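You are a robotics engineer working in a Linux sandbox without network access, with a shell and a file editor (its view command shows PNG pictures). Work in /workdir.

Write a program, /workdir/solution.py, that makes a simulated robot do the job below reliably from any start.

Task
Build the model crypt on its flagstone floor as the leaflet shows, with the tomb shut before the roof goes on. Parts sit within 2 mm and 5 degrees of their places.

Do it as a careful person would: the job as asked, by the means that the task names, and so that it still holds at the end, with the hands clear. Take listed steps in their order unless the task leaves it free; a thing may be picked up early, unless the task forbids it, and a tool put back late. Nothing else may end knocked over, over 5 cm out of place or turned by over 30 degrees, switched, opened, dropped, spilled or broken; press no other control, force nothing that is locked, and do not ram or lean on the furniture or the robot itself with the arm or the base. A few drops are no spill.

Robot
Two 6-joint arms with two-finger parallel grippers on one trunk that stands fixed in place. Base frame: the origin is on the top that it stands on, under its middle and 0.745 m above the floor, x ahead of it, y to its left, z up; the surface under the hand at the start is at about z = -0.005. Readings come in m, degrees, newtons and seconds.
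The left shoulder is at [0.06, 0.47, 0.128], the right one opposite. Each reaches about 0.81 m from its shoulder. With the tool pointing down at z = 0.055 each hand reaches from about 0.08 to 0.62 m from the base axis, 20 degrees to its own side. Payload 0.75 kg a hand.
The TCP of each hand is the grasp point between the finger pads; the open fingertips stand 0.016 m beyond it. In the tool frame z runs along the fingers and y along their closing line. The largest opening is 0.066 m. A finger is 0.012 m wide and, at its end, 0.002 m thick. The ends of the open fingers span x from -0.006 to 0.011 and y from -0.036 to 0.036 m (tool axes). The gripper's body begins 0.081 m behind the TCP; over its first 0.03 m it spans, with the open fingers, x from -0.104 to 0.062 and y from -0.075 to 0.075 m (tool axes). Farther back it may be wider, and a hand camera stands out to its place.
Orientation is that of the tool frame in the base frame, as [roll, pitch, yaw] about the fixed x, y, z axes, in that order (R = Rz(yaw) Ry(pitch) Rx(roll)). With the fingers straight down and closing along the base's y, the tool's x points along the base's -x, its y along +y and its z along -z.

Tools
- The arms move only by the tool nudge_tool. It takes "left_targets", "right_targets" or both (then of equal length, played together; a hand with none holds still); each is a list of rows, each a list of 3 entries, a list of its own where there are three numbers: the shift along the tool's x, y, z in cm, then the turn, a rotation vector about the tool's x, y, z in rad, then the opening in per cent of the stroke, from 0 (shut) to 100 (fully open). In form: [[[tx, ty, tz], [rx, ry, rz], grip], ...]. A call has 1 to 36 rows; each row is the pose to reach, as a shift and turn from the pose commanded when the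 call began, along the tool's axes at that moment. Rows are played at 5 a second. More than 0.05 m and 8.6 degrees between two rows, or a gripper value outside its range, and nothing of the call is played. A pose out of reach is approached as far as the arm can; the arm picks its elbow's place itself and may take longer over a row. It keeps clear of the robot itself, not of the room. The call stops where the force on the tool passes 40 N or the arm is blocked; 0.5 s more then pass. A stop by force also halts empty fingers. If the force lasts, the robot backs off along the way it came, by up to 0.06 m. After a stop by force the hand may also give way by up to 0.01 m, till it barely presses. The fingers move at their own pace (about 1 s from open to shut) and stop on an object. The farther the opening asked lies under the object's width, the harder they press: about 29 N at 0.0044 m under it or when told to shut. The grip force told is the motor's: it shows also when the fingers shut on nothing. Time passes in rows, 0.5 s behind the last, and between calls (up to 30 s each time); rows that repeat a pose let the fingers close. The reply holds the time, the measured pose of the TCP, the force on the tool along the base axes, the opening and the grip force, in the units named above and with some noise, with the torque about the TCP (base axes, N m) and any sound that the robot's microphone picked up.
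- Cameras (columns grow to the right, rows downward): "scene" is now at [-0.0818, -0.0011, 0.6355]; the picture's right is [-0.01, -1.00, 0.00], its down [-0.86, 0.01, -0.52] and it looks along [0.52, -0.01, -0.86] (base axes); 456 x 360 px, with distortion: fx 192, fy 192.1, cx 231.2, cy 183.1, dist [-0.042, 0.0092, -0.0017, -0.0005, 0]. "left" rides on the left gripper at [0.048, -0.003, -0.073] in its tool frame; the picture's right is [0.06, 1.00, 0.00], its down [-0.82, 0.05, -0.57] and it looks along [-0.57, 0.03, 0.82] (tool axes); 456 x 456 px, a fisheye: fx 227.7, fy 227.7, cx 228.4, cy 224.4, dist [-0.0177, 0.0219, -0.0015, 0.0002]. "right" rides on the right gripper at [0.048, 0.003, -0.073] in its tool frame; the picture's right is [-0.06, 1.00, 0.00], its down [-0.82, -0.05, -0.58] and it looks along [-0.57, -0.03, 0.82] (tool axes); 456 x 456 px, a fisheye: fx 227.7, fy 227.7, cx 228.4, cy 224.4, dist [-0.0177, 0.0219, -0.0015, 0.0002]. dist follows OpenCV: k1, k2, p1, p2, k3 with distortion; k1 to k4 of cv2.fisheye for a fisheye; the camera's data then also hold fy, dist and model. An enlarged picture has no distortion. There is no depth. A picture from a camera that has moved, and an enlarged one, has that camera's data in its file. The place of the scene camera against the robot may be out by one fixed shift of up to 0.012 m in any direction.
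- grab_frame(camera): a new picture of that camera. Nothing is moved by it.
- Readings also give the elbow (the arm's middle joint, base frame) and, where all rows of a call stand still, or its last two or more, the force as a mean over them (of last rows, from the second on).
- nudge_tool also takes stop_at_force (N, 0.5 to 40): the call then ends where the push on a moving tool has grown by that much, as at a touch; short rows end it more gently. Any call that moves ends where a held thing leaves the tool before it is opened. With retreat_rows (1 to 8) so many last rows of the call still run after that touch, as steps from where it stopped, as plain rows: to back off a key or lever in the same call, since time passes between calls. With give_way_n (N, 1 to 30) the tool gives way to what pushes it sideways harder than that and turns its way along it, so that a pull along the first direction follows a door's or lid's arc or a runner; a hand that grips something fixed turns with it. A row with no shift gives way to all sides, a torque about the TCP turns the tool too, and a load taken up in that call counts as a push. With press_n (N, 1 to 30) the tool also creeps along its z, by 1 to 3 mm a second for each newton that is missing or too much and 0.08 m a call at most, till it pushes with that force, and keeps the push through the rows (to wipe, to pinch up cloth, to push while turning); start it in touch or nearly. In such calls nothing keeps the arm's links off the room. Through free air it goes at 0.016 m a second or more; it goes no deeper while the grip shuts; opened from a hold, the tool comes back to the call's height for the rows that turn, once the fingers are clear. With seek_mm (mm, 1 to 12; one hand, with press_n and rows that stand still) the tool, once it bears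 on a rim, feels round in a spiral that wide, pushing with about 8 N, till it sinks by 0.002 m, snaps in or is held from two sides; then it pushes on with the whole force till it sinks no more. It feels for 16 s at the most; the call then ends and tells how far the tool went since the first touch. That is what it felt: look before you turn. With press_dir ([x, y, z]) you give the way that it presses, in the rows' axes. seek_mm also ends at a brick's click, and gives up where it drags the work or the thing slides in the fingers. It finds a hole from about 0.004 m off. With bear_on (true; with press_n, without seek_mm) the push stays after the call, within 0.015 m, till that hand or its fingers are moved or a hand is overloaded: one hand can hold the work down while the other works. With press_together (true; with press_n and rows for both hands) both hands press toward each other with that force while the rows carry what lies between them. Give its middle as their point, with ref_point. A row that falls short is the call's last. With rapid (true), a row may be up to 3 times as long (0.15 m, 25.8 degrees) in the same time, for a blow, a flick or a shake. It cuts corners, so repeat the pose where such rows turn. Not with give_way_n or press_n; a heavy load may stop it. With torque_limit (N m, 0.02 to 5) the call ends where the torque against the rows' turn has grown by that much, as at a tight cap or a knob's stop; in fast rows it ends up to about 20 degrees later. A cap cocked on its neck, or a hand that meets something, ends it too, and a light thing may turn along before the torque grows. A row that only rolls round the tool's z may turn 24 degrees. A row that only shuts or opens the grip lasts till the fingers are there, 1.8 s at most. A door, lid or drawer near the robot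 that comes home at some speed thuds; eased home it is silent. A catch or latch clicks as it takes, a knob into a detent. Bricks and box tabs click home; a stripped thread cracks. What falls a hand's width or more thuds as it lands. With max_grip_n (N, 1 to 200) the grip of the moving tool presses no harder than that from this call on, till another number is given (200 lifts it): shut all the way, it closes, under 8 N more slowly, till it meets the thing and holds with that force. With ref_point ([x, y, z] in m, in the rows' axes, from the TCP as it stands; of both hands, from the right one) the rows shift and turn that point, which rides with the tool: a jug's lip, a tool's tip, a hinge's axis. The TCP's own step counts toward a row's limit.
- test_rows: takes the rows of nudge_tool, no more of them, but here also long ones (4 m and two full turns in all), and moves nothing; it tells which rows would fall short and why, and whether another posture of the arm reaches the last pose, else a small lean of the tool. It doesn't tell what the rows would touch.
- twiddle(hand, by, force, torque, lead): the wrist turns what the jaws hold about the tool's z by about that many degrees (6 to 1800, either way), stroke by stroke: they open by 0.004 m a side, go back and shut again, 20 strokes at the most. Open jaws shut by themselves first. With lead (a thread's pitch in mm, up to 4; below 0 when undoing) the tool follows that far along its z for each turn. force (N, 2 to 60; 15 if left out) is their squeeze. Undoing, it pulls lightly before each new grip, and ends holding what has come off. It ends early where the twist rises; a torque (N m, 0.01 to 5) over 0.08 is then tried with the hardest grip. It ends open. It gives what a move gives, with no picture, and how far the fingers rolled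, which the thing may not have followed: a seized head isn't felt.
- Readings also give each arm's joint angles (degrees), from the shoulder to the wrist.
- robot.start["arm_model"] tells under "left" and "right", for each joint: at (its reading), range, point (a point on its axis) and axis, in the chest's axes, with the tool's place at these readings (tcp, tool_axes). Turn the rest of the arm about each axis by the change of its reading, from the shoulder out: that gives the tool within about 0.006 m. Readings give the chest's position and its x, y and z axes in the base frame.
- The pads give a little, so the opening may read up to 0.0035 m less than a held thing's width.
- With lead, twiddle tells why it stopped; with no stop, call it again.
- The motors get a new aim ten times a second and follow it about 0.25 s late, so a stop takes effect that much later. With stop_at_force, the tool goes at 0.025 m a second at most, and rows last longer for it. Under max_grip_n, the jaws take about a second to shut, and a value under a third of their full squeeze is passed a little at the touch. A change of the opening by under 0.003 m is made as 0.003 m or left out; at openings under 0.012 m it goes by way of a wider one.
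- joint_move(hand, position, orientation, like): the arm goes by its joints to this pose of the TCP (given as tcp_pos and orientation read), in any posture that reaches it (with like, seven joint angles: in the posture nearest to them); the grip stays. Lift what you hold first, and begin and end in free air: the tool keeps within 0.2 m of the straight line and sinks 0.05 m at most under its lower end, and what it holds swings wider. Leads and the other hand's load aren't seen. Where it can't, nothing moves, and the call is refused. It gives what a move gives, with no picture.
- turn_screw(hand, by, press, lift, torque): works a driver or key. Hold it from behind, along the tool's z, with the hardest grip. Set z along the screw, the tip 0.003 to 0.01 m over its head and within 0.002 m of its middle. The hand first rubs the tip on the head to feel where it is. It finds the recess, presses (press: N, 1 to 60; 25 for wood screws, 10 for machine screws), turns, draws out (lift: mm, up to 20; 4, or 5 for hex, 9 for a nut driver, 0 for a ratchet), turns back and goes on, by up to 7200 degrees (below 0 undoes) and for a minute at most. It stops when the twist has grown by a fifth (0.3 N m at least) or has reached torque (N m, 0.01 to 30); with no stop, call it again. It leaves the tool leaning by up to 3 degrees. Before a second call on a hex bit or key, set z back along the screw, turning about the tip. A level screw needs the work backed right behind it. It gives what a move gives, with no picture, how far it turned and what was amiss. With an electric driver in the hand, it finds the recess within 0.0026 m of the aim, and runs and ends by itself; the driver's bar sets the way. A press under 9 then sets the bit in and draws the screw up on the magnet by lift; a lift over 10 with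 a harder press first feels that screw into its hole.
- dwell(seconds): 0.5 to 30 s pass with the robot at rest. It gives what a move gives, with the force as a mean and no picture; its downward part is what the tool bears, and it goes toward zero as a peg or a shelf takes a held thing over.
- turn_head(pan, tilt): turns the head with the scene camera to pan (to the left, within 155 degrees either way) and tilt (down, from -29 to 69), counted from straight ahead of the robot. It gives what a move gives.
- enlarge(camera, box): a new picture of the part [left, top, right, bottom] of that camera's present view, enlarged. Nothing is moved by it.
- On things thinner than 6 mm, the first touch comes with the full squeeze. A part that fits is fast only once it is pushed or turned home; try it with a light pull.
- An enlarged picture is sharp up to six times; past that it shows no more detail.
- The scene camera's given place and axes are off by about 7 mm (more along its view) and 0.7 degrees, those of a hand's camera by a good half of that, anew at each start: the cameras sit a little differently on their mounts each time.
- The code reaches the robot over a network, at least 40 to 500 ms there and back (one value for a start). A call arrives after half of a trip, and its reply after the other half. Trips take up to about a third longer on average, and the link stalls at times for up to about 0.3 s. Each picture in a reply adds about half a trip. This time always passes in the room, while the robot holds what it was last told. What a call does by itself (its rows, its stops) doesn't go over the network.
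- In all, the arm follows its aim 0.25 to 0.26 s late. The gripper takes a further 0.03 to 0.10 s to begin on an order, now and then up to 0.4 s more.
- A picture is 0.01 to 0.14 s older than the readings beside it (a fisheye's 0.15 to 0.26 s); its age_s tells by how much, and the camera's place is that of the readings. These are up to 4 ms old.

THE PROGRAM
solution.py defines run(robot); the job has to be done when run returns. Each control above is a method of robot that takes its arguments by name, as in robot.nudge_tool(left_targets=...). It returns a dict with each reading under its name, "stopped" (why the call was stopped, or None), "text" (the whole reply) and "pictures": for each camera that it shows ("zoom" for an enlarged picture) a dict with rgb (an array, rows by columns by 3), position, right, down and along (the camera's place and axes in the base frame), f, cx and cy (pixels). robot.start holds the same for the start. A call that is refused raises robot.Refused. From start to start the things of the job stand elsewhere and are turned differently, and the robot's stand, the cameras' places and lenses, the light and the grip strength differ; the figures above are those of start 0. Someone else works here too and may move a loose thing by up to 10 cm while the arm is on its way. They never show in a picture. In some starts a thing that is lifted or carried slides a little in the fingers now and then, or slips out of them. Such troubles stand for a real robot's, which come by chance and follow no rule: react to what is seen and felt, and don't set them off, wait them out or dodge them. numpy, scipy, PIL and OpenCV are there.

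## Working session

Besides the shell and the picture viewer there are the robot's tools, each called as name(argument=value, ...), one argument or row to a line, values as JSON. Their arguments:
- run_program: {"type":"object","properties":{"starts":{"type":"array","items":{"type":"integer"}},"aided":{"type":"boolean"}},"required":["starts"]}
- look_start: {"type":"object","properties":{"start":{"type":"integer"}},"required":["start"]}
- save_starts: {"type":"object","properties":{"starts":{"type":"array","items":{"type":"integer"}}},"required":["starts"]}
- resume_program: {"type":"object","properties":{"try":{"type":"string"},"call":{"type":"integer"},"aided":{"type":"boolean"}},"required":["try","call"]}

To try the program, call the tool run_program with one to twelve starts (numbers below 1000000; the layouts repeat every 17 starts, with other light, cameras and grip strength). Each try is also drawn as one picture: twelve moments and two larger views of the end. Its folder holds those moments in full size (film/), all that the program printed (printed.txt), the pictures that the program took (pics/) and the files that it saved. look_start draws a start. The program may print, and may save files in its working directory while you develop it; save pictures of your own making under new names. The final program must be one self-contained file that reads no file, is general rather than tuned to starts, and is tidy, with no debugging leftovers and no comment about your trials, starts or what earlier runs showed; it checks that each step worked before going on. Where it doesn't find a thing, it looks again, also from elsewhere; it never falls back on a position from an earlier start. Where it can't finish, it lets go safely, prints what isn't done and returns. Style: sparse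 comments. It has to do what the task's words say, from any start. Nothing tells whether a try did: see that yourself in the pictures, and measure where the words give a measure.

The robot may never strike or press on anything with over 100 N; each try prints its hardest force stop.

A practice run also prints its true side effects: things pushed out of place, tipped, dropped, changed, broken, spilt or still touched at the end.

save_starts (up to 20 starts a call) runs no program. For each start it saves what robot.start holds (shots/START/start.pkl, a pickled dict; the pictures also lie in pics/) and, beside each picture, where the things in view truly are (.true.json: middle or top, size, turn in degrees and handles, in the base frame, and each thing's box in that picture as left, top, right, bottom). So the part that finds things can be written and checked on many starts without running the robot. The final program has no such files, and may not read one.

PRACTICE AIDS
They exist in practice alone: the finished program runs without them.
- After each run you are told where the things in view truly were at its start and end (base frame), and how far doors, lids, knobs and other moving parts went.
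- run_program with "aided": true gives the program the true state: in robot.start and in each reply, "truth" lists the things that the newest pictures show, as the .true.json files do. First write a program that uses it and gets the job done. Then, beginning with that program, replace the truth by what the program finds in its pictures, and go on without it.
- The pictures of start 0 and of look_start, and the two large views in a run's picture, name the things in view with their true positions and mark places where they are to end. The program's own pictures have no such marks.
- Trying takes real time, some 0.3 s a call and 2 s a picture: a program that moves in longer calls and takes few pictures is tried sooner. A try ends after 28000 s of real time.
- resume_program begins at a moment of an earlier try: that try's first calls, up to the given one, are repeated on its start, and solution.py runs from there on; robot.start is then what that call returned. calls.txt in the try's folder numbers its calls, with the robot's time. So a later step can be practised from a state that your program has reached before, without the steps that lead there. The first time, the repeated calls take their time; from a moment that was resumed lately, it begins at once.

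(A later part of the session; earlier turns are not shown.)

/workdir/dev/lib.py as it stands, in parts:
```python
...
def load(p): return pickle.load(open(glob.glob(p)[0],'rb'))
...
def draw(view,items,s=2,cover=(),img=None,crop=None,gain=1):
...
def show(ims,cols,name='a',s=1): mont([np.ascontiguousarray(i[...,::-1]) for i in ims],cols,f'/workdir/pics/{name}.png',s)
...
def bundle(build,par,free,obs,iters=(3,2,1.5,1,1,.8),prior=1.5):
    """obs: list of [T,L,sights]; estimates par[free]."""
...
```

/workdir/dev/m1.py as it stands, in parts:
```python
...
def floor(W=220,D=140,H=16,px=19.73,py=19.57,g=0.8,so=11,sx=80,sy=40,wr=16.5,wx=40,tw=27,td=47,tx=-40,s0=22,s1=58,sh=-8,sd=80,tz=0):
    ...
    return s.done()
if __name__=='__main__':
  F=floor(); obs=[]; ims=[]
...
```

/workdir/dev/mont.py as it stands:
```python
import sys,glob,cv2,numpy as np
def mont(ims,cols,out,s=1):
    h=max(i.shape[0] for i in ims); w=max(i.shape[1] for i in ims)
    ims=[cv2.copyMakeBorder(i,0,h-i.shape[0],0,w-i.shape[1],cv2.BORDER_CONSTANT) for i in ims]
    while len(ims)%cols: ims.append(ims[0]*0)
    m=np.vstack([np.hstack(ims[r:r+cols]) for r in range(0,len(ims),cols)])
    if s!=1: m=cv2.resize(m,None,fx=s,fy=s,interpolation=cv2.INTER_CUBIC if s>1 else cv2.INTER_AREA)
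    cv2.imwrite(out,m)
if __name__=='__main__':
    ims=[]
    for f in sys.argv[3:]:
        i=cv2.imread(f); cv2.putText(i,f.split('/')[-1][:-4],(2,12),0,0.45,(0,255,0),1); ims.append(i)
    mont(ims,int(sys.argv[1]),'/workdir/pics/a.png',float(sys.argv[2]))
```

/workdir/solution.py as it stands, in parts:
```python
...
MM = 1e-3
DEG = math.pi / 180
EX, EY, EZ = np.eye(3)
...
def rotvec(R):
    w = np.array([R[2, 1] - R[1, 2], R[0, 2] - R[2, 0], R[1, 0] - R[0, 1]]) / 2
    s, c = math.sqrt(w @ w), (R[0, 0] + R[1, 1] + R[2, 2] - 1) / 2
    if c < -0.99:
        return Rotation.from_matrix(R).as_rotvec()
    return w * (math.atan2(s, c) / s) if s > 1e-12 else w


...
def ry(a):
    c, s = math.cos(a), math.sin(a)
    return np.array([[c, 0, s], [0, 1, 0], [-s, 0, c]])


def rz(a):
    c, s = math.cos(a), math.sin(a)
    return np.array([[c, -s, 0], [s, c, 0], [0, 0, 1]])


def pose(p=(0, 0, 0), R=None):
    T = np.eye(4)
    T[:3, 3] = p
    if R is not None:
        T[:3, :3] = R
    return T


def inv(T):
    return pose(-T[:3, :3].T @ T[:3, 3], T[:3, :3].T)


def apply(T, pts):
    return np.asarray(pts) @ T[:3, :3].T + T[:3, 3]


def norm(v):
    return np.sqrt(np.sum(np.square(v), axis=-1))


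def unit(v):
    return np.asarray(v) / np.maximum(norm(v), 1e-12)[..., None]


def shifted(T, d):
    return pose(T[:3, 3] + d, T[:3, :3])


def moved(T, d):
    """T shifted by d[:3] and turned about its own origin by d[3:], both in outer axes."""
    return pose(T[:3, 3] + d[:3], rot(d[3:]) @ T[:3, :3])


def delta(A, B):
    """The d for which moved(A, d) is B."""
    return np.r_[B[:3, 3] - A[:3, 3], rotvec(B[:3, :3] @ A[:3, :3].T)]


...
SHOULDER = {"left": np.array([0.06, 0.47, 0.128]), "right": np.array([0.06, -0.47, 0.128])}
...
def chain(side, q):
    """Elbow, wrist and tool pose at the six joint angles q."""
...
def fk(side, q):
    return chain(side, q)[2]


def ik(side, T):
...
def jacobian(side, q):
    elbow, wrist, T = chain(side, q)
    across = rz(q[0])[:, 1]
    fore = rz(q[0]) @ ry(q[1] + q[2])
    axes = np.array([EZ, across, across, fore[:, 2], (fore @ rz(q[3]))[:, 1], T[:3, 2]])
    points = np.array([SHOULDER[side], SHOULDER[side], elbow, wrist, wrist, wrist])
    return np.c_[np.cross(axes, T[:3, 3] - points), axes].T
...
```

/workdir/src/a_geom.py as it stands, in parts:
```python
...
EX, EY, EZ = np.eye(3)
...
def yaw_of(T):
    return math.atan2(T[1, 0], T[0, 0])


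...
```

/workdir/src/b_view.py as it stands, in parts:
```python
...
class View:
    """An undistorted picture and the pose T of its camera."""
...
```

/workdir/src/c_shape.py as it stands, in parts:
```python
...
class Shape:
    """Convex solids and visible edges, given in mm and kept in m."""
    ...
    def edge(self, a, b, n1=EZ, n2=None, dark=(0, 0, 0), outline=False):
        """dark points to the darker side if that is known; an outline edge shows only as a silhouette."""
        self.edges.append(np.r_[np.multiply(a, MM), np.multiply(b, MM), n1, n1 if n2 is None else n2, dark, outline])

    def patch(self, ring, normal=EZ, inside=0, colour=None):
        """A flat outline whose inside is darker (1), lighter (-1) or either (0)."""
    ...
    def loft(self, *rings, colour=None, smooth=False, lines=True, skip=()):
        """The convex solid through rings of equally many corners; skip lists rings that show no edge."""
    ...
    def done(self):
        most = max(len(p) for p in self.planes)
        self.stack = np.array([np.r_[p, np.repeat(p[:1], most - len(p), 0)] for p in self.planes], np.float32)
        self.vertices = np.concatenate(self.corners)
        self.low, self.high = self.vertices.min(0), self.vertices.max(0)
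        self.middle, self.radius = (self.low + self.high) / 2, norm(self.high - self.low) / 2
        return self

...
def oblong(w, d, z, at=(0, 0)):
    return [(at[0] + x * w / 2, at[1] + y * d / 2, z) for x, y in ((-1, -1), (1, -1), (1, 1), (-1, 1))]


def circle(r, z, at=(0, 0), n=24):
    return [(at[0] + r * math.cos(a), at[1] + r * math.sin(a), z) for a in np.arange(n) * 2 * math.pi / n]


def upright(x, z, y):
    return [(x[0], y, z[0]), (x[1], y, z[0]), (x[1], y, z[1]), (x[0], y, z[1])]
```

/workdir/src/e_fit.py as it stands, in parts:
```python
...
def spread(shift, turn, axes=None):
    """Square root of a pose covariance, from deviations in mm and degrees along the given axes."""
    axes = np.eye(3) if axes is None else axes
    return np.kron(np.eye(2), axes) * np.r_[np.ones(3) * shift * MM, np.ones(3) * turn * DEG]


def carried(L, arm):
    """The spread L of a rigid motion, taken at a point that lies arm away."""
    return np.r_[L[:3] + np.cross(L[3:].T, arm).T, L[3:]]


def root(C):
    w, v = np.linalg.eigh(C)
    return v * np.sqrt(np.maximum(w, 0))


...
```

```bash
cd /workdir; cat > src/g_arm.py <<'E'


# ---------------------------------------------------------------- arms

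STROKE = 0.066


class Trouble(Exception):
    """A step did not work out."""


def enlarge(robot, camera, lens, T, pts):
    """An enlarged picture that shows the points, from the camera that stands at T."""
    p = apply(inv(T), pts)
    radius = np.maximum(norm(p[:, :2]), 1e-9)
    angle = np.arctan2(radius, p[:, 2])
    r = angle if lens["model"] == "fisheye" else np.tan(np.minimum(angle, 1.1))
    r = r * (1 + lens["dist"][0] * r ** 2 + lens["dist"][1] * r ** 4)
    uv = p[:, :2] * (lens["f"] * r / radius)[:, None] + (lens["cx"], lens["cy"])
    size = np.array(lens["rgb"].shape[1::-1])
    span = size * np.clip((np.ptp(uv, axis=0) / size).max(), 1 / 6, 0.5)
    low = np.clip((uv.min(0) + uv.max(0) - span) / 2, 0, size - span)
    box = [int(round(n)) for n in np.r_[low, low + span]]
    return View(robot.enlarge(camera=camera, box=box)["pictures"]["zoom"])


class Arm:
    """One arm, with its calibration (base shift, joint offsets, camera mount) and its joints' friction."""

    PRIOR = np.r_[[10 * MM] * 3, np.array([0.15, 0.15, 0.6, 1.2, 1.2, 1.2, 2.5, 2, 2.2]) * DEG,
                  [3.5 * MM] * 3, [0.3 * DEG] * 3, np.array([0.6, 0.6, 0.3, 0.3]) * DEG]

    def __init__(self, robot, side):
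        self.robot, self.side = robot, side
        self.lens = robot.start["pictures"][side]
        self.fix, self.doubt, self.sightings = np.zeros(len(self.PRIOR)), np.diag(self.PRIOR), []
        self.learnt = np.zeros((2, 6))
        self.aim, self.opening, self.squeeze = None, STROKE, None
        self.read(robot.start)
        self.mount = inv(fk(side, self.q)) @ View(self.lens).T

    def read(self, reply):
        R = Rotation.from_euler("xyz", reply[self.side + "_orientation"], degrees=True).as_matrix()
        sign = -1 if self.side == "left" else 1
        q = np.delete(reply[self.side + "_joint angles"], 2) * DEG * (sign, 1, 1, sign, 1, sign)
        weight = np.array([1e4] * 3 + [600] * 3)
        J = jacobian(self.side, q) * weight[:, None]
        miss = delta(fk(self.side, q), pose(reply[self.side + "_tcp_pos"], R)) * weight
        self.q = q + np.linalg.solve(J.T @ J + np.eye(6) * 600 ** 2, J.T @ miss)
        self.width, self.reply = reply[self.side + "_gripper_width"], reply

    # calibration

    def levers(self, q):
        """Measures of the weight that the shoulder, elbow, forearm and wrist bear."""
        elbow, wrist, T = chain(self.side, q)
        out = rz(q[0])[:, 0]
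        near, far = (elbow - SHOULDER[self.side]) @ out, (wrist + 0.07 * T[:3, 2] - SHOULDER[self.side]) @ out
        return np.r_[far + 0.8 * near, far - near, np.cross(T[:3, 2], EZ) @ jacobian(self.side, q)[3:, 3:5]]

    def offsets(self, q):
        return self.fix[6:12] + np.r_[0, self.fix[18:] * self.levers(q), 0]

    @property
    def base(self):
        return moved(np.eye(4), self.fix[:6])

    @property
    def eye(self):
        return moved(self.mount, self.fix[12:18])

    @property
    def T(self):
        return self.tool(self.q)

    def tool(self, q):
        return self.base @ fk(self.side, q + self.offsets(q))

    def joints(self, T):
        """The readings at which the tool truly stands at T."""
        q = ik(self.side, inv(self.base) @ T)
        return None if q is None else q - self.offsets(q - self.fix[6:12])

    def influence(self, q, point):
        """How each calibration value moves a point that rides with the camera."""
        T = self.tool(q)
        J = carried(jacobian(self.side, q + self.offsets(q)), point - T[:3, 3])
        mount = carried(np.kron(np.eye(2), T[:3, :3]), point - apply(T, self.eye[:3, 3]))
        return np.c_[carried(np.eye(6), point), J, mount, J[:, 1:5] * self.levers(q)]

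    def uncertainty(self, point):
        return np.c_[1.5 * self.influence(self.q, point) @ self.doubt, spread(0.5, 0.2)]

    def learn(self, view, seen, known, L):
        """Calibrates on a thing that stands at known and was seen at seen, with the spread L."""
        L = np.c_[L, spread(0.25, 0.08)]
        self.sightings.append((view.q, inv(view.T) @ seen, known, np.linalg.inv(root(L @ L.T))))
        for step in range(4):
            H, b = np.diag(self.PRIOR ** -2), -self.fix / self.PRIOR ** 2
            for q, relative, known, W in self.sightings[:8] + self.sightings[8:][-40:]:
                guess = self.tool(q) @ self.eye @ relative
                J, miss = W @ self.influence(q, guess[:3, 3]), W @ delta(guess, known)
                trust = 1 / (1 + miss @ miss / 25) if step or len(self.sightings) > 6 else 1
                H, b = H + trust * J.T @ J, b + trust * J.T @ miss
            self.fix = self.fix + np.linalg.solve(H, b)
        self.doubt = root(np.linalg.inv(H))

    def look(self, pts):
        view = enlarge(self.robot, self.side, self.lens, self.T @ self.eye, pts)
        miss = delta(fk(self.side, self.q), view.T @ inv(self.mount))
        self.q = view.q = self.q + np.linalg.lstsq(jacobian(self.side, self.q), miss, rcond=0.01)[0]
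        view.T = self.T @ self.eye
        return view

    # motion

    def band(self, q):
        """How far each joint stands from its aim while it turns up (first row) or down (second row)."""
        shoulder, elbow = self.levers(q)[:2]
        return self.learnt + DEG * np.array([[-0.25, 0.1 + 0.6 * shoulder, 0.45 * elbow, -0.2, -0.04, -0.3],
                                             [0.25, 0.3 + 2.5 * shoulder, 0.2 + 2.7 * elbow, 0.2, 0.22, 0.3]])

    def send(self, aims, openings):
        if self.aim is None:
            self.anchor()
        for i in range(0, len(aims), 36):
            steps = [inv(fk(self.side, self.aim)) @ fk(self.side, a) for a in aims[i:i + 36]]
            rows = [[(S[:3, 3] * 100).tolist(), rotvec(S[:3, :3]).tolist(), float(np.clip(100 * w / STROKE, 0, 100))]
                    for S, w in zip(steps, openings[i:])]
            extra = {"max_grip_n": self.squeeze} if self.squeeze else {}
            self.read(self.robot.nudge_tool(**{self.side + "_targets": rows}, **extra))
            self.aim, self.opening = aims[i + len(rows) - 1], openings[i + len(rows) - 1]
            if self.reply["stopped"]:
                self.aim = None
                raise Trouble("the arm stopped: " + str(self.reply["stopped"]))

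    def anchor(self):
        """Rows count from the commanded pose; this sets it to a known one at which the arm stays put."""
        aim = self.q - self.band(self.q).mean(0)
        T = fk(self.side, aim)
        angles = Rotation.from_matrix(T[:3, :3]).as_euler("xyz", degrees=True)
        self.read(self.robot.joint_move(hand=self.side, position=T[:3, 3].tolist(), orientation=angles.tolist(),
                                        like=list(self.reply[self.side + "_joint angles"])))
        self.aim = aim

    def follow(self, path, pace=0.03, opening=None, rest=1, push=1.0):
        """Moves through the joint readings in path, by about pace per row, allowing for friction and sag."""
        start = self.q
        knots = np.array([start] + list(path))
        steps = [jacobian(self.side, (a + b) / 2) @ (b - a) for a, b in zip(knots, knots[1:])]
        cost = np.r_[0, np.cumsum([max(norm(d[:3]) / pace, norm(d[3:]) / (6.5 * DEG), 1e-6) for d in steps])]
        cost += np.r_[0, np.cumsum(np.abs(np.diff(knots, axis=0)).max(1))] / (60 * DEG)
        at = np.linspace(0, cost[-1], math.ceil(cost[-1]) + 1)
        if len(at) > 3:
            at = np.r_[0, at[1] * 0.35, at[1:-1], at[-1] - at[1] * 0.3, at[-1]]
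        qs = np.array([np.interp(at, cost, column) for column in knots.T]).T
        way, aims = np.zeros(6), []
        for a, b in zip(qs, qs[1:]):
            way = np.clip(way + (b - a) / (0.05 * DEG), -1, 1)
            low, high = self.band(b)
            aims.append(b - (low + high) / 2 + push * way * (high - low) / 2)
        aims = self.within_limits(aims) + aims[-1:] * rest
        self.send(aims, [self.opening if opening is None else opening] * len(aims))
        return way * (np.abs(qs[-1] - qs[max(len(qs) - 4, 0)]) > 0.5 * DEG)

    def within_limits(self, aims):
        if self.aim is None:
            self.anchor()
        out = [self.aim]
        for aim in aims:
            d = delta(fk(self.side, out[-1]), fk(self.side, aim))
            out += list(np.linspace(out[-1], aim, 2 + int(max(norm(d[:3]) / 0.046, norm(d[3:]) / (8 * DEG))))[1:])
        return out[1:]

    def travel(self, path, **how):
        """A move through free air, from which the friction of the joints is learnt."""
        way = self.follow(path, **how)
        miss = np.clip(self.q - self.aim - self.band(self.q), -0.4 * DEG, 0.4 * DEG)
        self.learnt += 0.12 * miss * [way > 0.9, way < -0.9]

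    def line(self, A, B):
        d = delta(A, B)
        path = [self.joints(moved(A, d * t)) for t in np.linspace(0, 1, 2 + int(norm(d[:3]) / 0.01))[1:]]
        if any(q is None for q in path):
            raise Trouble("out of reach")
        return path

    def grip(self, opening, rows=4):
        if self.aim is None:
            self.anchor()
        self.send([self.aim] * rows, [opening] * rows)
E
cat > dev/exp4.py <<'E'
import pickle,time
np.set_printoptions(linewidth=220,suppress=True,precision=2)
U=np.r_[[MM]*3,[DEG]*3]
def run(robot):
    F=floor(g=1.2); tr=robot.start['truth']
    P={}
    for t in tr: P.setdefault(t['name'].split()[0 if 'wall' in t['name'] else 1],[]).append(pose(t['centre'],rz(t['yaw']*DEG)))
    FT=P['floor'][0]@pose([0,.005,.008]); out={'P':P,'FT':FT}; V=[]
    def keep(tag,v,a=None): v.soft=None; V.append((tag,v,a and a.T,a and a.width))
    lens=robot.start['pictures']['scene']; ST=View(lens).T
    ball=lambda p,r: p+r*np.r_[np.eye(3),-np.eye(3)]
    def go(a,T,safe=0.15):
        q=a.joints(T); 
        if q is None: print('no ik'); return
        up=lambda T: a.joints(shifted(T,[0,0,max(0,safe-T[2,3])]))
        a.travel([x for x in (up(a.T),up(T),q) if x is not None],rest=2); return True
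    def see(a,tag,p,d,yaw,tilt,r,roll=0):
        R=rz(yaw*DEG)@ry((180-tilt)*DEG)@rz(roll*DEG)
        T=pose(p-R@(np.array([0.048,0,-0.073])+unit(np.array([-0.3,0,0.95]))*d),R)
        if go(a,T):
            v=a.look(ball(p,r)); print(tag,delta(T,a.T)/U); return v
    A={}
    for h in ('left','right'):
        a=A[h]=Arm(robot,h); home=a.q.copy(); az=-62 if h=='left' else 55
        for k,(dy,ti,ro) in enumerate(((0,20,0),(-15,30,70),(10,35,150),(15,30,-70),(0,40,-10))):
            v=see(a,'cal',apply(FT,[0,0.03 if h=='left' else 0,0]),0.24,az+dy,ti-(15 if h=='right' else 0),0.13,ro)
            if not v: continue
            L=a.uncertainty(FT[:3,3]); L=root(L@L.T); rng=np.random.default_rng(0)
            f=max((Fit(F,moved(FT,.7*L@rng.normal(size=6)*(i>0)),L*.5,[(v,())]) for i in range(25 if k<2 else 8)),key=lambda f:f.score)
            f=Fit(F,f.T,spread(5,2),[(v,())],False); print(f.score,delta(FT,f.T)/U)
            if f.score>.45: a.learn(v,f.T,FT,f.L)
        print(a.fix/a.PRIOR)
        def S(tag,p,*x):
            v=see(a,tag,np.array(p),*x)
            if v: keep(tag,v,a)
        if h=='left':
            for n,r in (('tomb',.035),('lid',.035)):
                for y,t,d in ((-30,0,.17),(-45,45,.19),(-80,40,.19)): S(n,P[n][0][:3,3],d,y,t,r)
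            S('well',P['well'][0][:3,3],.18,-30,35,.025)
            for y,t,ro in ((-5,35,0),(-80,25,0),(-40,-10,0)): S('barred',P['barred'][0][:3,3],.19,y,t,.048,ro)
            S('wallback',P['barred'][0][:3,3],.2,-20,-20,.06,150)
            for y,t,ro in ((-80,-15,0),(-60,35,0),(-110,30,0)): S('lying',P['pillar'][0][:3,3],.17,y,t,.04,ro)
            S('stand',P['pillar'][1][:3,3],.16,-60,55,.04)
        else:
            for y,t,ro in ((50,-15,0),(50,35,0),(90,30,0)): S('floor',apply(FT,[-.06,-.03,0]),.15,y,t,.04,ro)
            S('floor',apply(FT,[.04,-.035,0]),.15,60,30,.05)
            for y,t,ro in ((30,-15,0),(30,35,0),(70,30,0)): S('roof',[.425,-.3,.02],.2,y,t,.07,ro)
            for y,t,ro in ((10,-15,0),(20,40,0),(50,30,0)): S('batt',[.43,-.405,.015],.19,y,t,.04,ro)
            for y,t,ro in ((30,-15,0),(60,30,0)): S('braz',[.285,-.355,.015],.2,y,t,.025,ro)
            S('doorback',P['door'][0][:3,3],.2,20,-15,.06,-150)
        s=1 if h=='left' else -1
        for R in (rz(-s*90*DEG)@ry(110*DEG)@rz(s*45*DEG),rz(-s*90*DEG)@ry(110*DEG)@rz(-s*45*DEG)):
            go(a,pose([.22,-s*.05,.3],R),.3); keep('grip',enlarge(robot,'scene',lens,ST,ball(apply(a.T,[0,0,-.09]),.14)),a)
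        a.travel([home]); out[h]=(a.fix,a.mount,a.learnt,a.sightings,a.doubt)
    out['V']=V
    pickle.dump(dict(out,V=[(t,v.__dict__,T,w) for t,v,T,w in V]),open('o.pkl','wb'))
    print(' '*2000)
E
cat src/*.py <(sed -n 2,10p dev/m1.py) dev/exp4.py > solution.py
```

```text
(no output)
```

run_program(
  starts=[15],
  aided=true,
)

```text
start 15: the program ran to its end; ended at 226 s after 90 calls; force stops 0; side effects: none; picture: runs/009_start15/film.png
truly, at the start (base frame, m): crypt floor middle [0.333, -0.102, 0.014], turned -8.0 degrees; crypt pillar middle [0.136, 0.103, 0.007], turned 146.0 degrees; crypt pillar middle [0.267, 0.014, 0.041], turned -95.0 degrees; crypt pillar middle [0.132, 0.054, 0.007], turned -44.0 degrees; crypt pillar middle [0.194, -0.005, 0.041], turned -104.0 degrees; crypt pillar middle [0.165, 0.16, 0.032], turned 77.0 degrees; crypt pillar middle [0.132, -0.163, 0.007], turned 115.0 degrees; plain wall middle [0.46, 0.138, 0.039], turned -92.0 degrees; window wall middle [0.314, -0.287, 0.039], turned -92.0 degrees; window wall middle [0.41, 0.14, 0.039], turned -92.0 degrees; plain wall middle [0.264, -0.286, 0.039], turned -92.0 degrees; barred wall middle [0.36, 0.141, 0.039], turned -92.0 degrees; door wall middle [0.214, -0.284, 0.039], turned -92.0 degrees; stone tomb middle [0.325, 0.278, 0.016], turned -92.0 degrees; tomb lid middle [0.396, 0.239, 0.016], turned -165.0 degrees; stone well middle [0.196, 0.316, 0.017], turned -19.0 degrees
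truly, at the end (base frame, m): crypt floor middle [0.333, -0.102, 0.014], turned -8.0 degrees; crypt pillar middle [0.136, 0.103, 0.007], turned 146.0 degrees; crypt pillar middle [0.267, 0.014, 0.041], turned -95.0 degrees; crypt pillar middle [0.132, 0.054, 0.007], turned -44.0 degrees; crypt pillar middle [0.194, -0.005, 0.041], turned -104.0 degrees; crypt pillar middle [0.165, 0.16, 0.032], turned 77.0 degrees; crypt pillar middle [0.132, -0.163, 0.007], turned 115.0 degrees; plain wall middle [0.46, 0.138, 0.039], turned -92.0 degrees; window wall middle [0.314, -0.287, 0.039], turned -92.0 degrees; window wall middle [0.41, 0.14, 0.039], turned -92.0 degrees; plain wall middle [0.264, -0.286, 0.039], turned -92.0 degrees; barred wall middle [0.36, 0.141, 0.039], turned -92.0 degrees; door wall middle [0.214, -0.284, 0.039], turned -92.0 degrees; stone tomb middle [0.325, 0.278, 0.016], turned -92.0 degrees; tomb lid middle [0.396, 0.239, 0.016], turned -165.0 degrees; stone well middle [0.196, 0.316, 0.017], turned -19.0 degrees
  0.27 -0.05 -0.22]
floor [ 0.74  0.73  0.64  0.39 -0.21  0.23]
floor [ 0.58  0.16  0.86  0.04 -0.09  0.24]
roof [ 0.17 -0.47 -0.24  0.03 -0.48 -0.11]
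roof [ 0.93  0.43  0.89 -0.15 -0.11  0.02]
roof [ 0.35 -0.4   1.28  0.04 -0.18  0.08]
batt [ 0.64 -0.33 -1.35 -0.27 -0.25 -0.36]
batt [-0.04 -0.3   0.56 -0.12  0.22  0.01]
batt [ 0.41 -0.83  1.15 -0.16 -0.33  0.01]
braz [ 2.02 -0.5   0.1   0.11 -0.41 -0.12]
braz [-0.04 -0.47  0.94 -0.09 -0.17 -0.52]
doorback [ 0.56 -0.82 -0.16  0.11 -0.35 -0.01]
```

```bash
cd /workdir; cat runs/009*/printed.txt | grep -v '^ *$' | head -60
```

```text
cal [ 0.65 -0.53  0.15  0.26  0.01  0.03]
0.664525949708551 [ 7.21 20.93  0.43  2.18  0.25  3.31]
cal [-1.11 -0.55 -0.6  -0.07 -0.05 -0.16]
0.6322098064506497 [ 4.22 -4.87  0.35  0.74  0.39 -0.34]
cal [ 0.99  0.08 -0.43  0.15 -0.1   0.03]
0.69730643036146 [-4.23 -1.87  0.62 -0.16  0.15 -0.19]
cal [ 0.6   0.22  0.55  0.01 -0.09 -0.  ]
0.7237726045917758 [-0.68 -0.35  0.05  0.02 -0.08  0.08]
cal [-0.54  0.34  1.71  0.09  0.11  0.06]
0.5832758873404658 [ 0.21  0.78 -0.4   0.03  0.07  0.01]
[-0.15  0.23 -0.36  0.03 -0.33  0.27  0.36 -0.09 -0.08 -1.14 -0.93  2.09 -1.77 -1.18  1.78 -0.97  0.4   0.38  0.21  0.07  0.74  0.56]
tomb [ 0.55 -1.28  1.26 -0.17 -0.26 -0.18]
tomb [ 1.15  1.25  0.5   0.32 -0.43 -0.06]
tomb [-1.03  0.69 -0.54  0.62 -0.14 -0.25]
lid [ 0.16  0.36 -0.1   0.03 -0.03  0.21]
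lid [ 1.19  1.13  0.09  0.25 -0.24 -0.16]
lid [ 1.03  0.72  0.82  0.46 -0.28 -0.06]
well [-1.44 -1.7  -0.94 -0.38  0.52 -0.33]
barred [-0.12  1.54  0.14  0.05  0.13  0.09]
barred [-0.78  0.62  0.8   0.14 -0.17 -0.14]
barred [ 0.9   0.11 -1.04  0.13  0.07  0.12]
wallback [-0.87 -0.34  3.28  0.01 -0.1  -0.16]
lying [ 1.52 -2.11  0.43  0.01 -0.23  0.21]
lying [-0.39 -1.07 -0.77 -0.09  0.15 -0.02]
lying [-1.03 -0.32  0.27 -0.03 -0.08 -0.21]
stand [-2.22  0.5   0.53  0.16  0.34 -0.45]
cal [-0.73  0.6   0.03  0.18 -0.17  0.31]
0.6913599040694288 [ 0.89  0.99 -3.88 -0.79  0.06 -0.72]
cal [ 0.96 -0.48  0.05  0.07 -0.05 -0.26]
0.6976289303154525 [ 7.07 -3.63  0.76 -0.27 -0.31 -0.17]
cal [-0.39  0.85  0.31  0.32  0.12 -0.16]
0.5863079133670529 [-1.28  0.86 -0.27 -0.27  0.26  0.1 ]
cal [ 0.14  0.61  0.8   0.33 -0.01  0.05]
0.6574619978698888 [-0.1   0.27  0.11  0.16  0.17  0.06]
cal [ 0.72 -0.28  0.11 -0.04 -0.24  0.18]
0.5945535421679098 [ 0.18  0.2   1.01 -0.02  0.11  0.05]
[-0.3   0.04  0.17 -0.31 -0.27 -0.31 -0.33  0.02  0.42  0.3  -0.71 -0.65  0.87 -0.95 -1.07  0.44  1.04 -0.02 -0.39  0.04 -0.31 -0.1 ]
floor [ 1.49 -0.04  1.02  0.15 -0.52  0.34]
floor [ 0.61  0.68  1.46  0.27 -0.05 -0.22]
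floor [ 0.74  0.73  0.64  0.39 -0.21  0.23]
floor [ 0.58  0.16  0.86  0.04 -0.09  0.24]
roof [ 0.17 -0.47 -0.24  0.03 -0.48 -0.11]
roof [ 0.93  0.43  0.89 -0.15 -0.11  0.02]
roof [ 0.35 -0.4   1.28  0.04 -0.18  0.08]
batt [ 0.64 -0.33 -1.35 -0.27 -0.25 -0.36]
batt [-0.04 -0.3   0.56 -0.12  0.22  0.01]
batt [ 0.41 -0.83  1.15 -0.16 -0.33  0.01]
braz [ 2.02 -0.5   0.1   0.11 -0.41 -0.12]
braz [-0.04 -0.47  0.94 -0.09 -0.17 -0.52]
doorback [ 0.56 -0.82 -0.16  0.11 -0.35 -0.01]
```

```bash
cd /workdir/dev; cat >> lib.py <<'E'
def mkview(d):
    v=View(dict(rgb=d['rgb'],f=d['f'],cx=d['c'][0],cy=d['c'][1],position=d['T'][:3,3],right=d['T'][:3,0],down=d['T'][:3,1],along=d['T'][:3,2])); v.q=d.get('q'); return v
U=np.r_[[MM]*3,[DEG]*3]
E
python3 -c "
from lib import *
o=load('../runs/009_start15/o.pkl'); V=o['V']; print([(i,v[0]) for i,v in enumerate(V)])
show([V[i][1]['rgb'] for i in (1,4,6,8,10,11,12,14,16,20,23,26)],4)
"
```

```text
[(0, 'tomb'), (1, 'tomb'), (2, 'tomb'), (3, 'lid'), (4, 'lid'), (5, 'lid'), (6, 'well'), (7, 'barred'), (8, 'barred'), (9, 'barred'), (10, 'wallback'), (11, 'lying'), (12, 'lying'), (13, 'lying'), (14, 'stand'), (15, 'grip'), (16, 'grip'), (17, 'floor'), (18, 'floor'), (19, 'floor'), (20, 'floor'), (21, 'roof'), (22, 'roof'), (23, 'roof'), (24, 'batt'), (25, 'batt'), (26, 'batt'), (27, 'braz'), (28, 'braz'), (29, 'doorback'), (30, 'grip'), (31, 'grip')]
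```

View /workdir/pics/a.png

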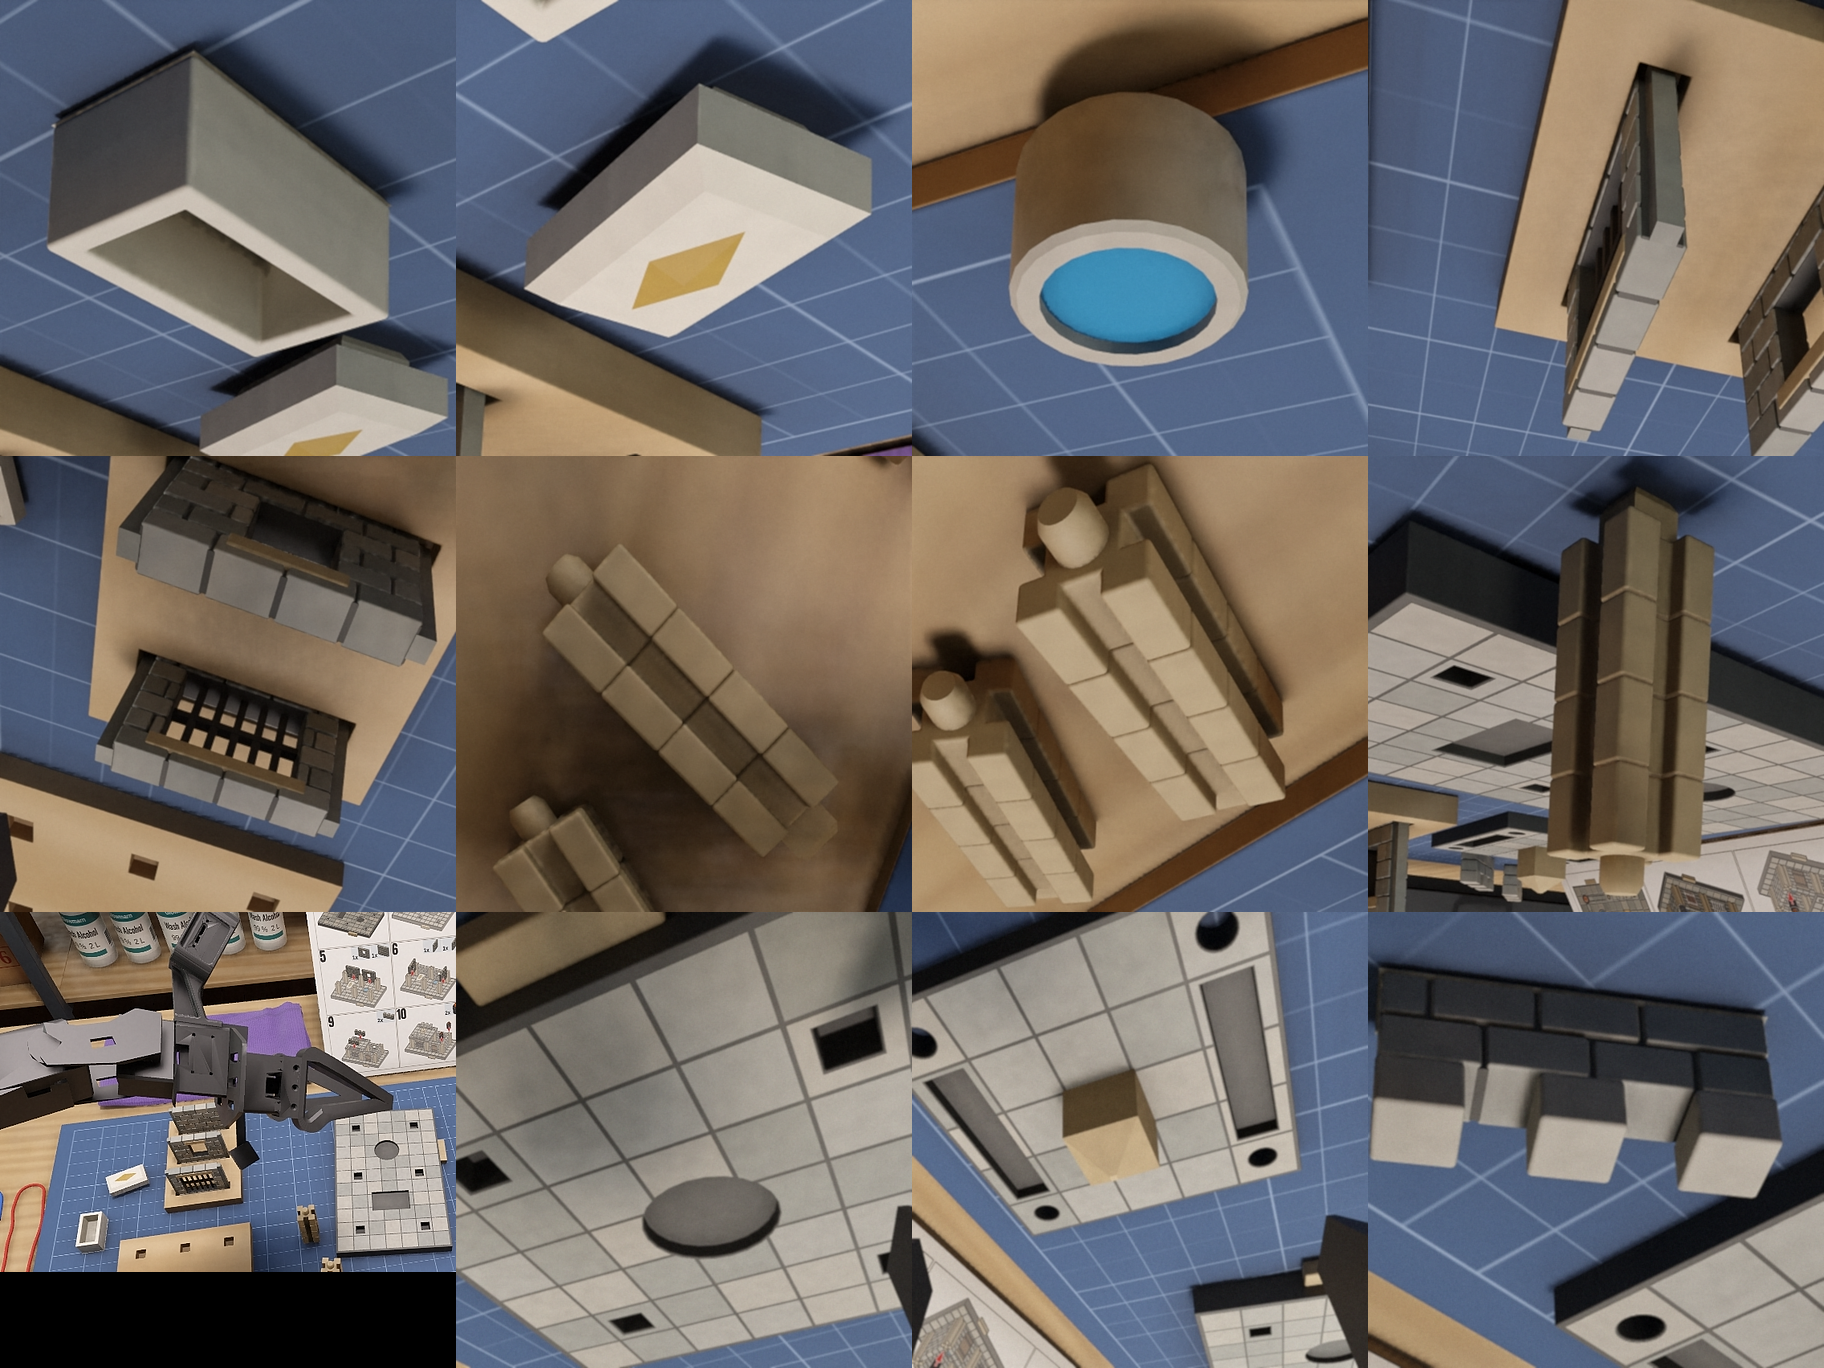

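```bash
cd /workdir/dev; cat > m2.py <<'E'
from lib import *
import inspect
from m1 import floor
o=load('../runs/009_start15/o.pkl'); V=[mkview(v[1]) for v in o['V']]; P=o['P']
def tomb(w=26,d=46,h=20,iw=18,idd=38,c=1.2,iz=3):
    s=Shape().loft(oblong(w,d,c),oblong(w,d,h)); s.patch(oblong(iw,idd,h),inside=1); return s.done()
def lid(w=28,d=48,z0=5,z1=15,a=6,b=13,z2=17):
    s=Shape().loft(oblong(w,d,z0),oblong(w,d,z1)); s.patch([(a,0,z2),(0,b,z2),(-a,0,z2),(0,-b,z2)],inside=1); return s.done()
def well(r=16,z0=1.2,z1=21,ri=12,h=22):
    s=Shape().loft(circle(r,z0),circle(r,z1),smooth=True); s.patch(circle(ri,h),inside=1); return s.done()
def pillar(a=10,g=3,c=6,h=56,f=5,fz=-5,r=4,pz=60,r2=3,top=63,c1=14,c2=28,c3=42):
    s=Shape()
    for x in (-1,1):
        for y in (-1,1): s.box((x*g,x*a),(y*g,y*a),(0,h))
    s.box((-c,c),(-c,c),(0,h),lines=False)
    for k in range(4):
        R=rz(k*math.pi/2)
        for z in (0,h): s.edge(R@(c,-g,z),R@(c,g,z),R@EX,EZ if z else -EZ)
        for y in (-g,g): s.edge(R@(c,y,0),R@(c,y,h),R@EX)
        for z in (c1,c2,c3):
            for y in (-1,1):
                for e in (-1,1): s.edge(R@(a,y*g,z+e*.3),R@(a,y*a,z+e*.3),R@EX,dark=(0,0,-e))
    s.loft(oblong(2*f,2*f,fz),oblong(2*f,2*f,0),skip=(1,))
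    s.loft(circle(r,h),circle(r,pz),circle(r2,top),smooth=True)
    return s.done()
def wall(L=33.5,t=2.5,B=29.5,T=5,h=54,ht=54,j=14.75,ow=16,o0=9,o1=45):
    s=Shape().box((-B,B),(-T,T),(0,h),skip=(0,))
    for x in (-1,1):
        s.box((x*B,x*L),(-t,t),(0,ht),skip=(0,)); s.patch(upright((-ow,ow),(o0,o1),x*T),x*EY)
    for x in (-j,0,j):
        for e in (-1,1): s.edge((x+e*.4,-T,h),(x+e*.4,T,h),dark=(-e,0,0))
    return s.done()
def roof(W=52,h=8,hr=4.6,sl=25.5,sw=5.5,sy=40,p=20,g=1,k=10,kz=24,kt=28,hx=40):
    s=Shape().box((-W,W),(-W,W),(8-h,8)).loft(oblong(2*k,2*k,8),oblong(2*k,2*k,kz),oblong(2,2,kt))
    for y in (-1,1):
        s.patch(oblong(2*sl,2*sw,8,(0,y*sy)),inside=1)
        for x in (-1,1): s.patch(circle(hr,8,(x*hx,y*hx),16),inside=1)
    for i in range(-2,3):
        for j in range(-2,3): s.patch(oblong(p-g,p-g,8,(i*p,j*p)),inside=-1)
    return s.done()
def batt(L=24,T=5,h=14,H=22,m=5,m2=14,z0=1):
    s=Shape().box((-L,L),(-T,T),(z0,h))
    for x in ((-L,-m2),(-m,m),(m2,L)): s.box(x,(-T,T),(h,H))
    return s.done()
def braz(r=8,h=14,R=9,H=20):
    return Shape().loft(circle(r,0),circle(r,h),smooth=True,skip=(1,)).loft(circle(R,h),circle(R,H),smooth=True).done()
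ims=[]
def do(b,ids,T,fixed,yaws=(0,),wide=2,shown=(1,),**kw):
    par={k:v.default for k,v in inspect.signature(b).parameters.items()}; par.update(kw); S=[(V[i],()) for i in ids]; sh=b(**par)
    f=max((Fit(sh,T@pose([dx,dy,0],rz(y*DEG)),spread([2,2,1],[.2,.2,3]),S) for y in yaws for dx in np.arange(-wide+2,wide,5)*MM for dy in np.arange(-wide+2,wide,5)*MM),key=lambda f:f.score)
    print(b.__name__,'%.2f'%f.score,f.T[:3,3]/MM,yaw_of(f.T)/DEG)
    obs=[[f.T,spread(1,.2),S]]
    bundle(b,par,[k for k in par if k not in fixed],obs,(6,5,4,3,3,2,2,2))
    obs=[[obs[0][0],spread(.15,.05),[s]] for s in S]
    sh=bundle(b,par,[k for k in par if k not in fixed],obs,(2,1.5,1))
    for i in shown: ims.append(draw(V[ids[i]],[(sh,obs[i][0])],1,gain=1.3))
if __name__=='__main__':
  do(tomb,(0,1,2),P['tomb'][0]@pose([0,0,-.01]),('h','iz'))
  do(lid,(3,4,5),P['lid'][0]@pose([0,0,-.0095]),('z1',))
  do(well,(6,),P['well'][0]@pose([0,0,-.011]),('h','r'),shown=(0,))
  T=P['pillar'][0]; T=pose(T[:3,3])
  best=max((Fit(pillar(),T@pose(R=rz((146+90*k)*DEG)@ry(math.pi/2))@pose([0,0,-.028]),spread(1.5,[.2,.2,1]),[(V[i],()) for i in (11,12,13)]) for k in range(4)),key=lambda f:f.score); print(best.T[:3,2])
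  do(pillar,(11,12,13),best.T,(),shown=(1,2))
  do(pillar,(14,),P['pillar'][1]@pose([0,0,-.028]),('a',),shown=(0,))
  do(wall,(7,8,9,10),P['barred'][0]@pose([0,0,-.027]),('h',),shown=(0,1))
  do(roof,(21,22,23),pose([.425,-.3,.006]),('hx',),(88,),12)
  do(batt,(24,25,26),pose([.43,-.405,.006]),('H',),range(-60,-20,8),12,shown=(0,2))
  do(braz,(27,28),pose([.285,-.355,.006]),(),wide=12)
  do(floor,(17,18,19,20),o['FT'],('sx','px','py'),shown=(),px=19.636,py=19.43)
  show(ims,4)
E
python3 m2.py
```

```text
tomb 0.44 [328.08 276.76   3.87] -91.93840486415979
w=26.28(0.07) d=46.39(0.08) iw=18.25(0.09) idd=38.38(0.13) c=1.80(0.07)
w=26.36(0.04) d=46.42(0.05) iw=18.21(0.05) idd=38.40(0.07) c=2.11(0.04)
lid 0.39 [399.29 238.83   5.73] -165.09827736319284
w=28.48(0.07) d=48.79(0.13) z0=6.54(0.08) a=6.01(0.11) b=14.44(0.26) z2=17.73(0.09)
w=28.41(0.04) d=48.97(0.06) z0=6.66(0.04) a=5.99(0.05) b=14.93(0.13) z2=17.85(0.05)
well 0.74 [196.51 315.26   6.19] -19.262684095095086
z0=1.21(0.18) z1=21.10(0.10) ri=11.85(0.08)
z0=1.22(0.08) z1=21.10(0.05) ri=11.85(0.04)
[-0.86  0.52  0.  ]
pillar 0.44 [160.9   88.46   6.05] -122.26432157611463
a=9.92(0.02) g=3.10(0.03) c=6.05(0.08) h=56.65(0.13) f=5.13(0.15) fz=-6.36(0.25) r=4.06(0.10) pz=60.96(0.62) r2=3.00(0.15) top=63.29(0.18) c1=13.90(0.14) c2=28.19(0.14) c3=42.41(0.14)
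a=9.92(0.01) g=3.11(0.02) c=6.08(0.04) h=56.65(0.06) f=5.14(0.08) fz=-6.41(0.13) r=4.05(0.05) pz=61.51(0.28) r2=2.95(0.08) top=63.32(0.09) c1=13.95(0.07) c2=28.18(0.06) c3=42.41(0.06)
pillar 0.48 [269.6   12.24  14.  ] -94.65339176901216
g=3.01(0.07) c=5.85(0.11) h=56.64(0.24) f=5.14(0.16) fz=-6.58(0.27) r=4.11(0.23) pz=60.54(1.25) r2=3.20(0.50) top=63.76(0.38) c1=14.17(0.18) c2=28.40(0.20) c3=42.69(0.23)
g=3.01(0.03) c=5.83(0.06) h=56.65(0.09) f=5.14(0.08) fz=-6.54(0.14) r=4.07(0.12) pz=61.37(0.90) r2=3.08(0.32) top=63.75(0.18) c1=14.19(0.09) c2=28.42(0.09) c3=42.72(0.09)
wall 0.44 [362.21 140.31  10.57] -92.17822365067018
L=33.72(0.07) t=2.59(0.06) B=29.36(0.06) T=4.81(0.03) ht=54.59(0.17) j=15.19(0.08) ow=18.30(0.10) o0=8.51(0.19) o1=44.99(0.16)
L=33.73(0.04) t=2.58(0.03) B=29.40(0.03) T=4.81(0.02) ht=54.63(0.09) j=15.19(0.05) ow=18.14(0.06) o0=8.48(0.11) o1=45.00(0.09)
roof 0.29 [ 421.69 -312.85    7.35] 87.62469140110971
W=51.56(0.06) h=9.95(0.27) hr=4.84(0.12) sl=28.87(0.15) sw=6.64(0.07) sy=40.11(0.07) p=20.50(0.02) g=1.02(0.06) k=11.15(0.08) kz=25.99(0.19) kt=29.85(0.70)
W=51.78(0.04) h=9.55(0.15) hr=4.82(0.06) sl=28.85(0.07) sw=6.64(0.03) sy=40.11(0.04) p=20.48(0.01) g=1.05(0.03) k=11.09(0.04) kz=25.99(0.10) kt=30.84(0.52)
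batt 0.20 [ 422.24 -414.76    7.86] -53.09116776302204
L=24.46(0.07) T=6.00(0.04) h=13.91(0.08) m=5.38(0.06) m2=15.40(0.06) z0=-1.46(0.11)
L=24.59(0.05) T=5.99(0.02) h=13.85(0.04) m=5.27(0.04) m2=15.51(0.03) z0=-1.48(0.05)
braz 0.19 [ 283.84 -367.04    5.53] -0.3097922712516077
r=8.14(0.13) h=14.49(0.36) R=9.06(0.06) H=20.53(0.32)
r=8.08(0.07) h=14.42(0.20) R=9.06(0.04) H=20.53(0.17)
floor 0.48 [333.12 -97.57  22.02] -8.071228086351649
W=219.46(0.49) D=140.04(0.23) H=15.97(1.11) g=1.01(0.04) so=11.31(0.15) sy=39.97(0.13) wr=16.75(0.20) wx=39.99(0.27) tw=27.88(0.21) td=47.46(0.30) tx=-39.86(0.11) s0=22.33(0.51) s1=58.42(0.51) sh=-6.82(0.32) sd=79.84(0.31) tz=0.29(0.09)
W=219.70(0.27) D=139.79(0.11) H=15.83(0.71) g=1.03(0.02) so=11.11(0.08) sy=39.95(0.07) wr=16.71(0.10) wx=40.03(0.14) tw=27.77(0.11) td=47.54(0.15) tx=-39.92(0.06) s0=22.30(0.28) s1=58.25(0.27) sh=-6.76(0.17) sd=79.72(0.16) tz=0.31(0.04)
```

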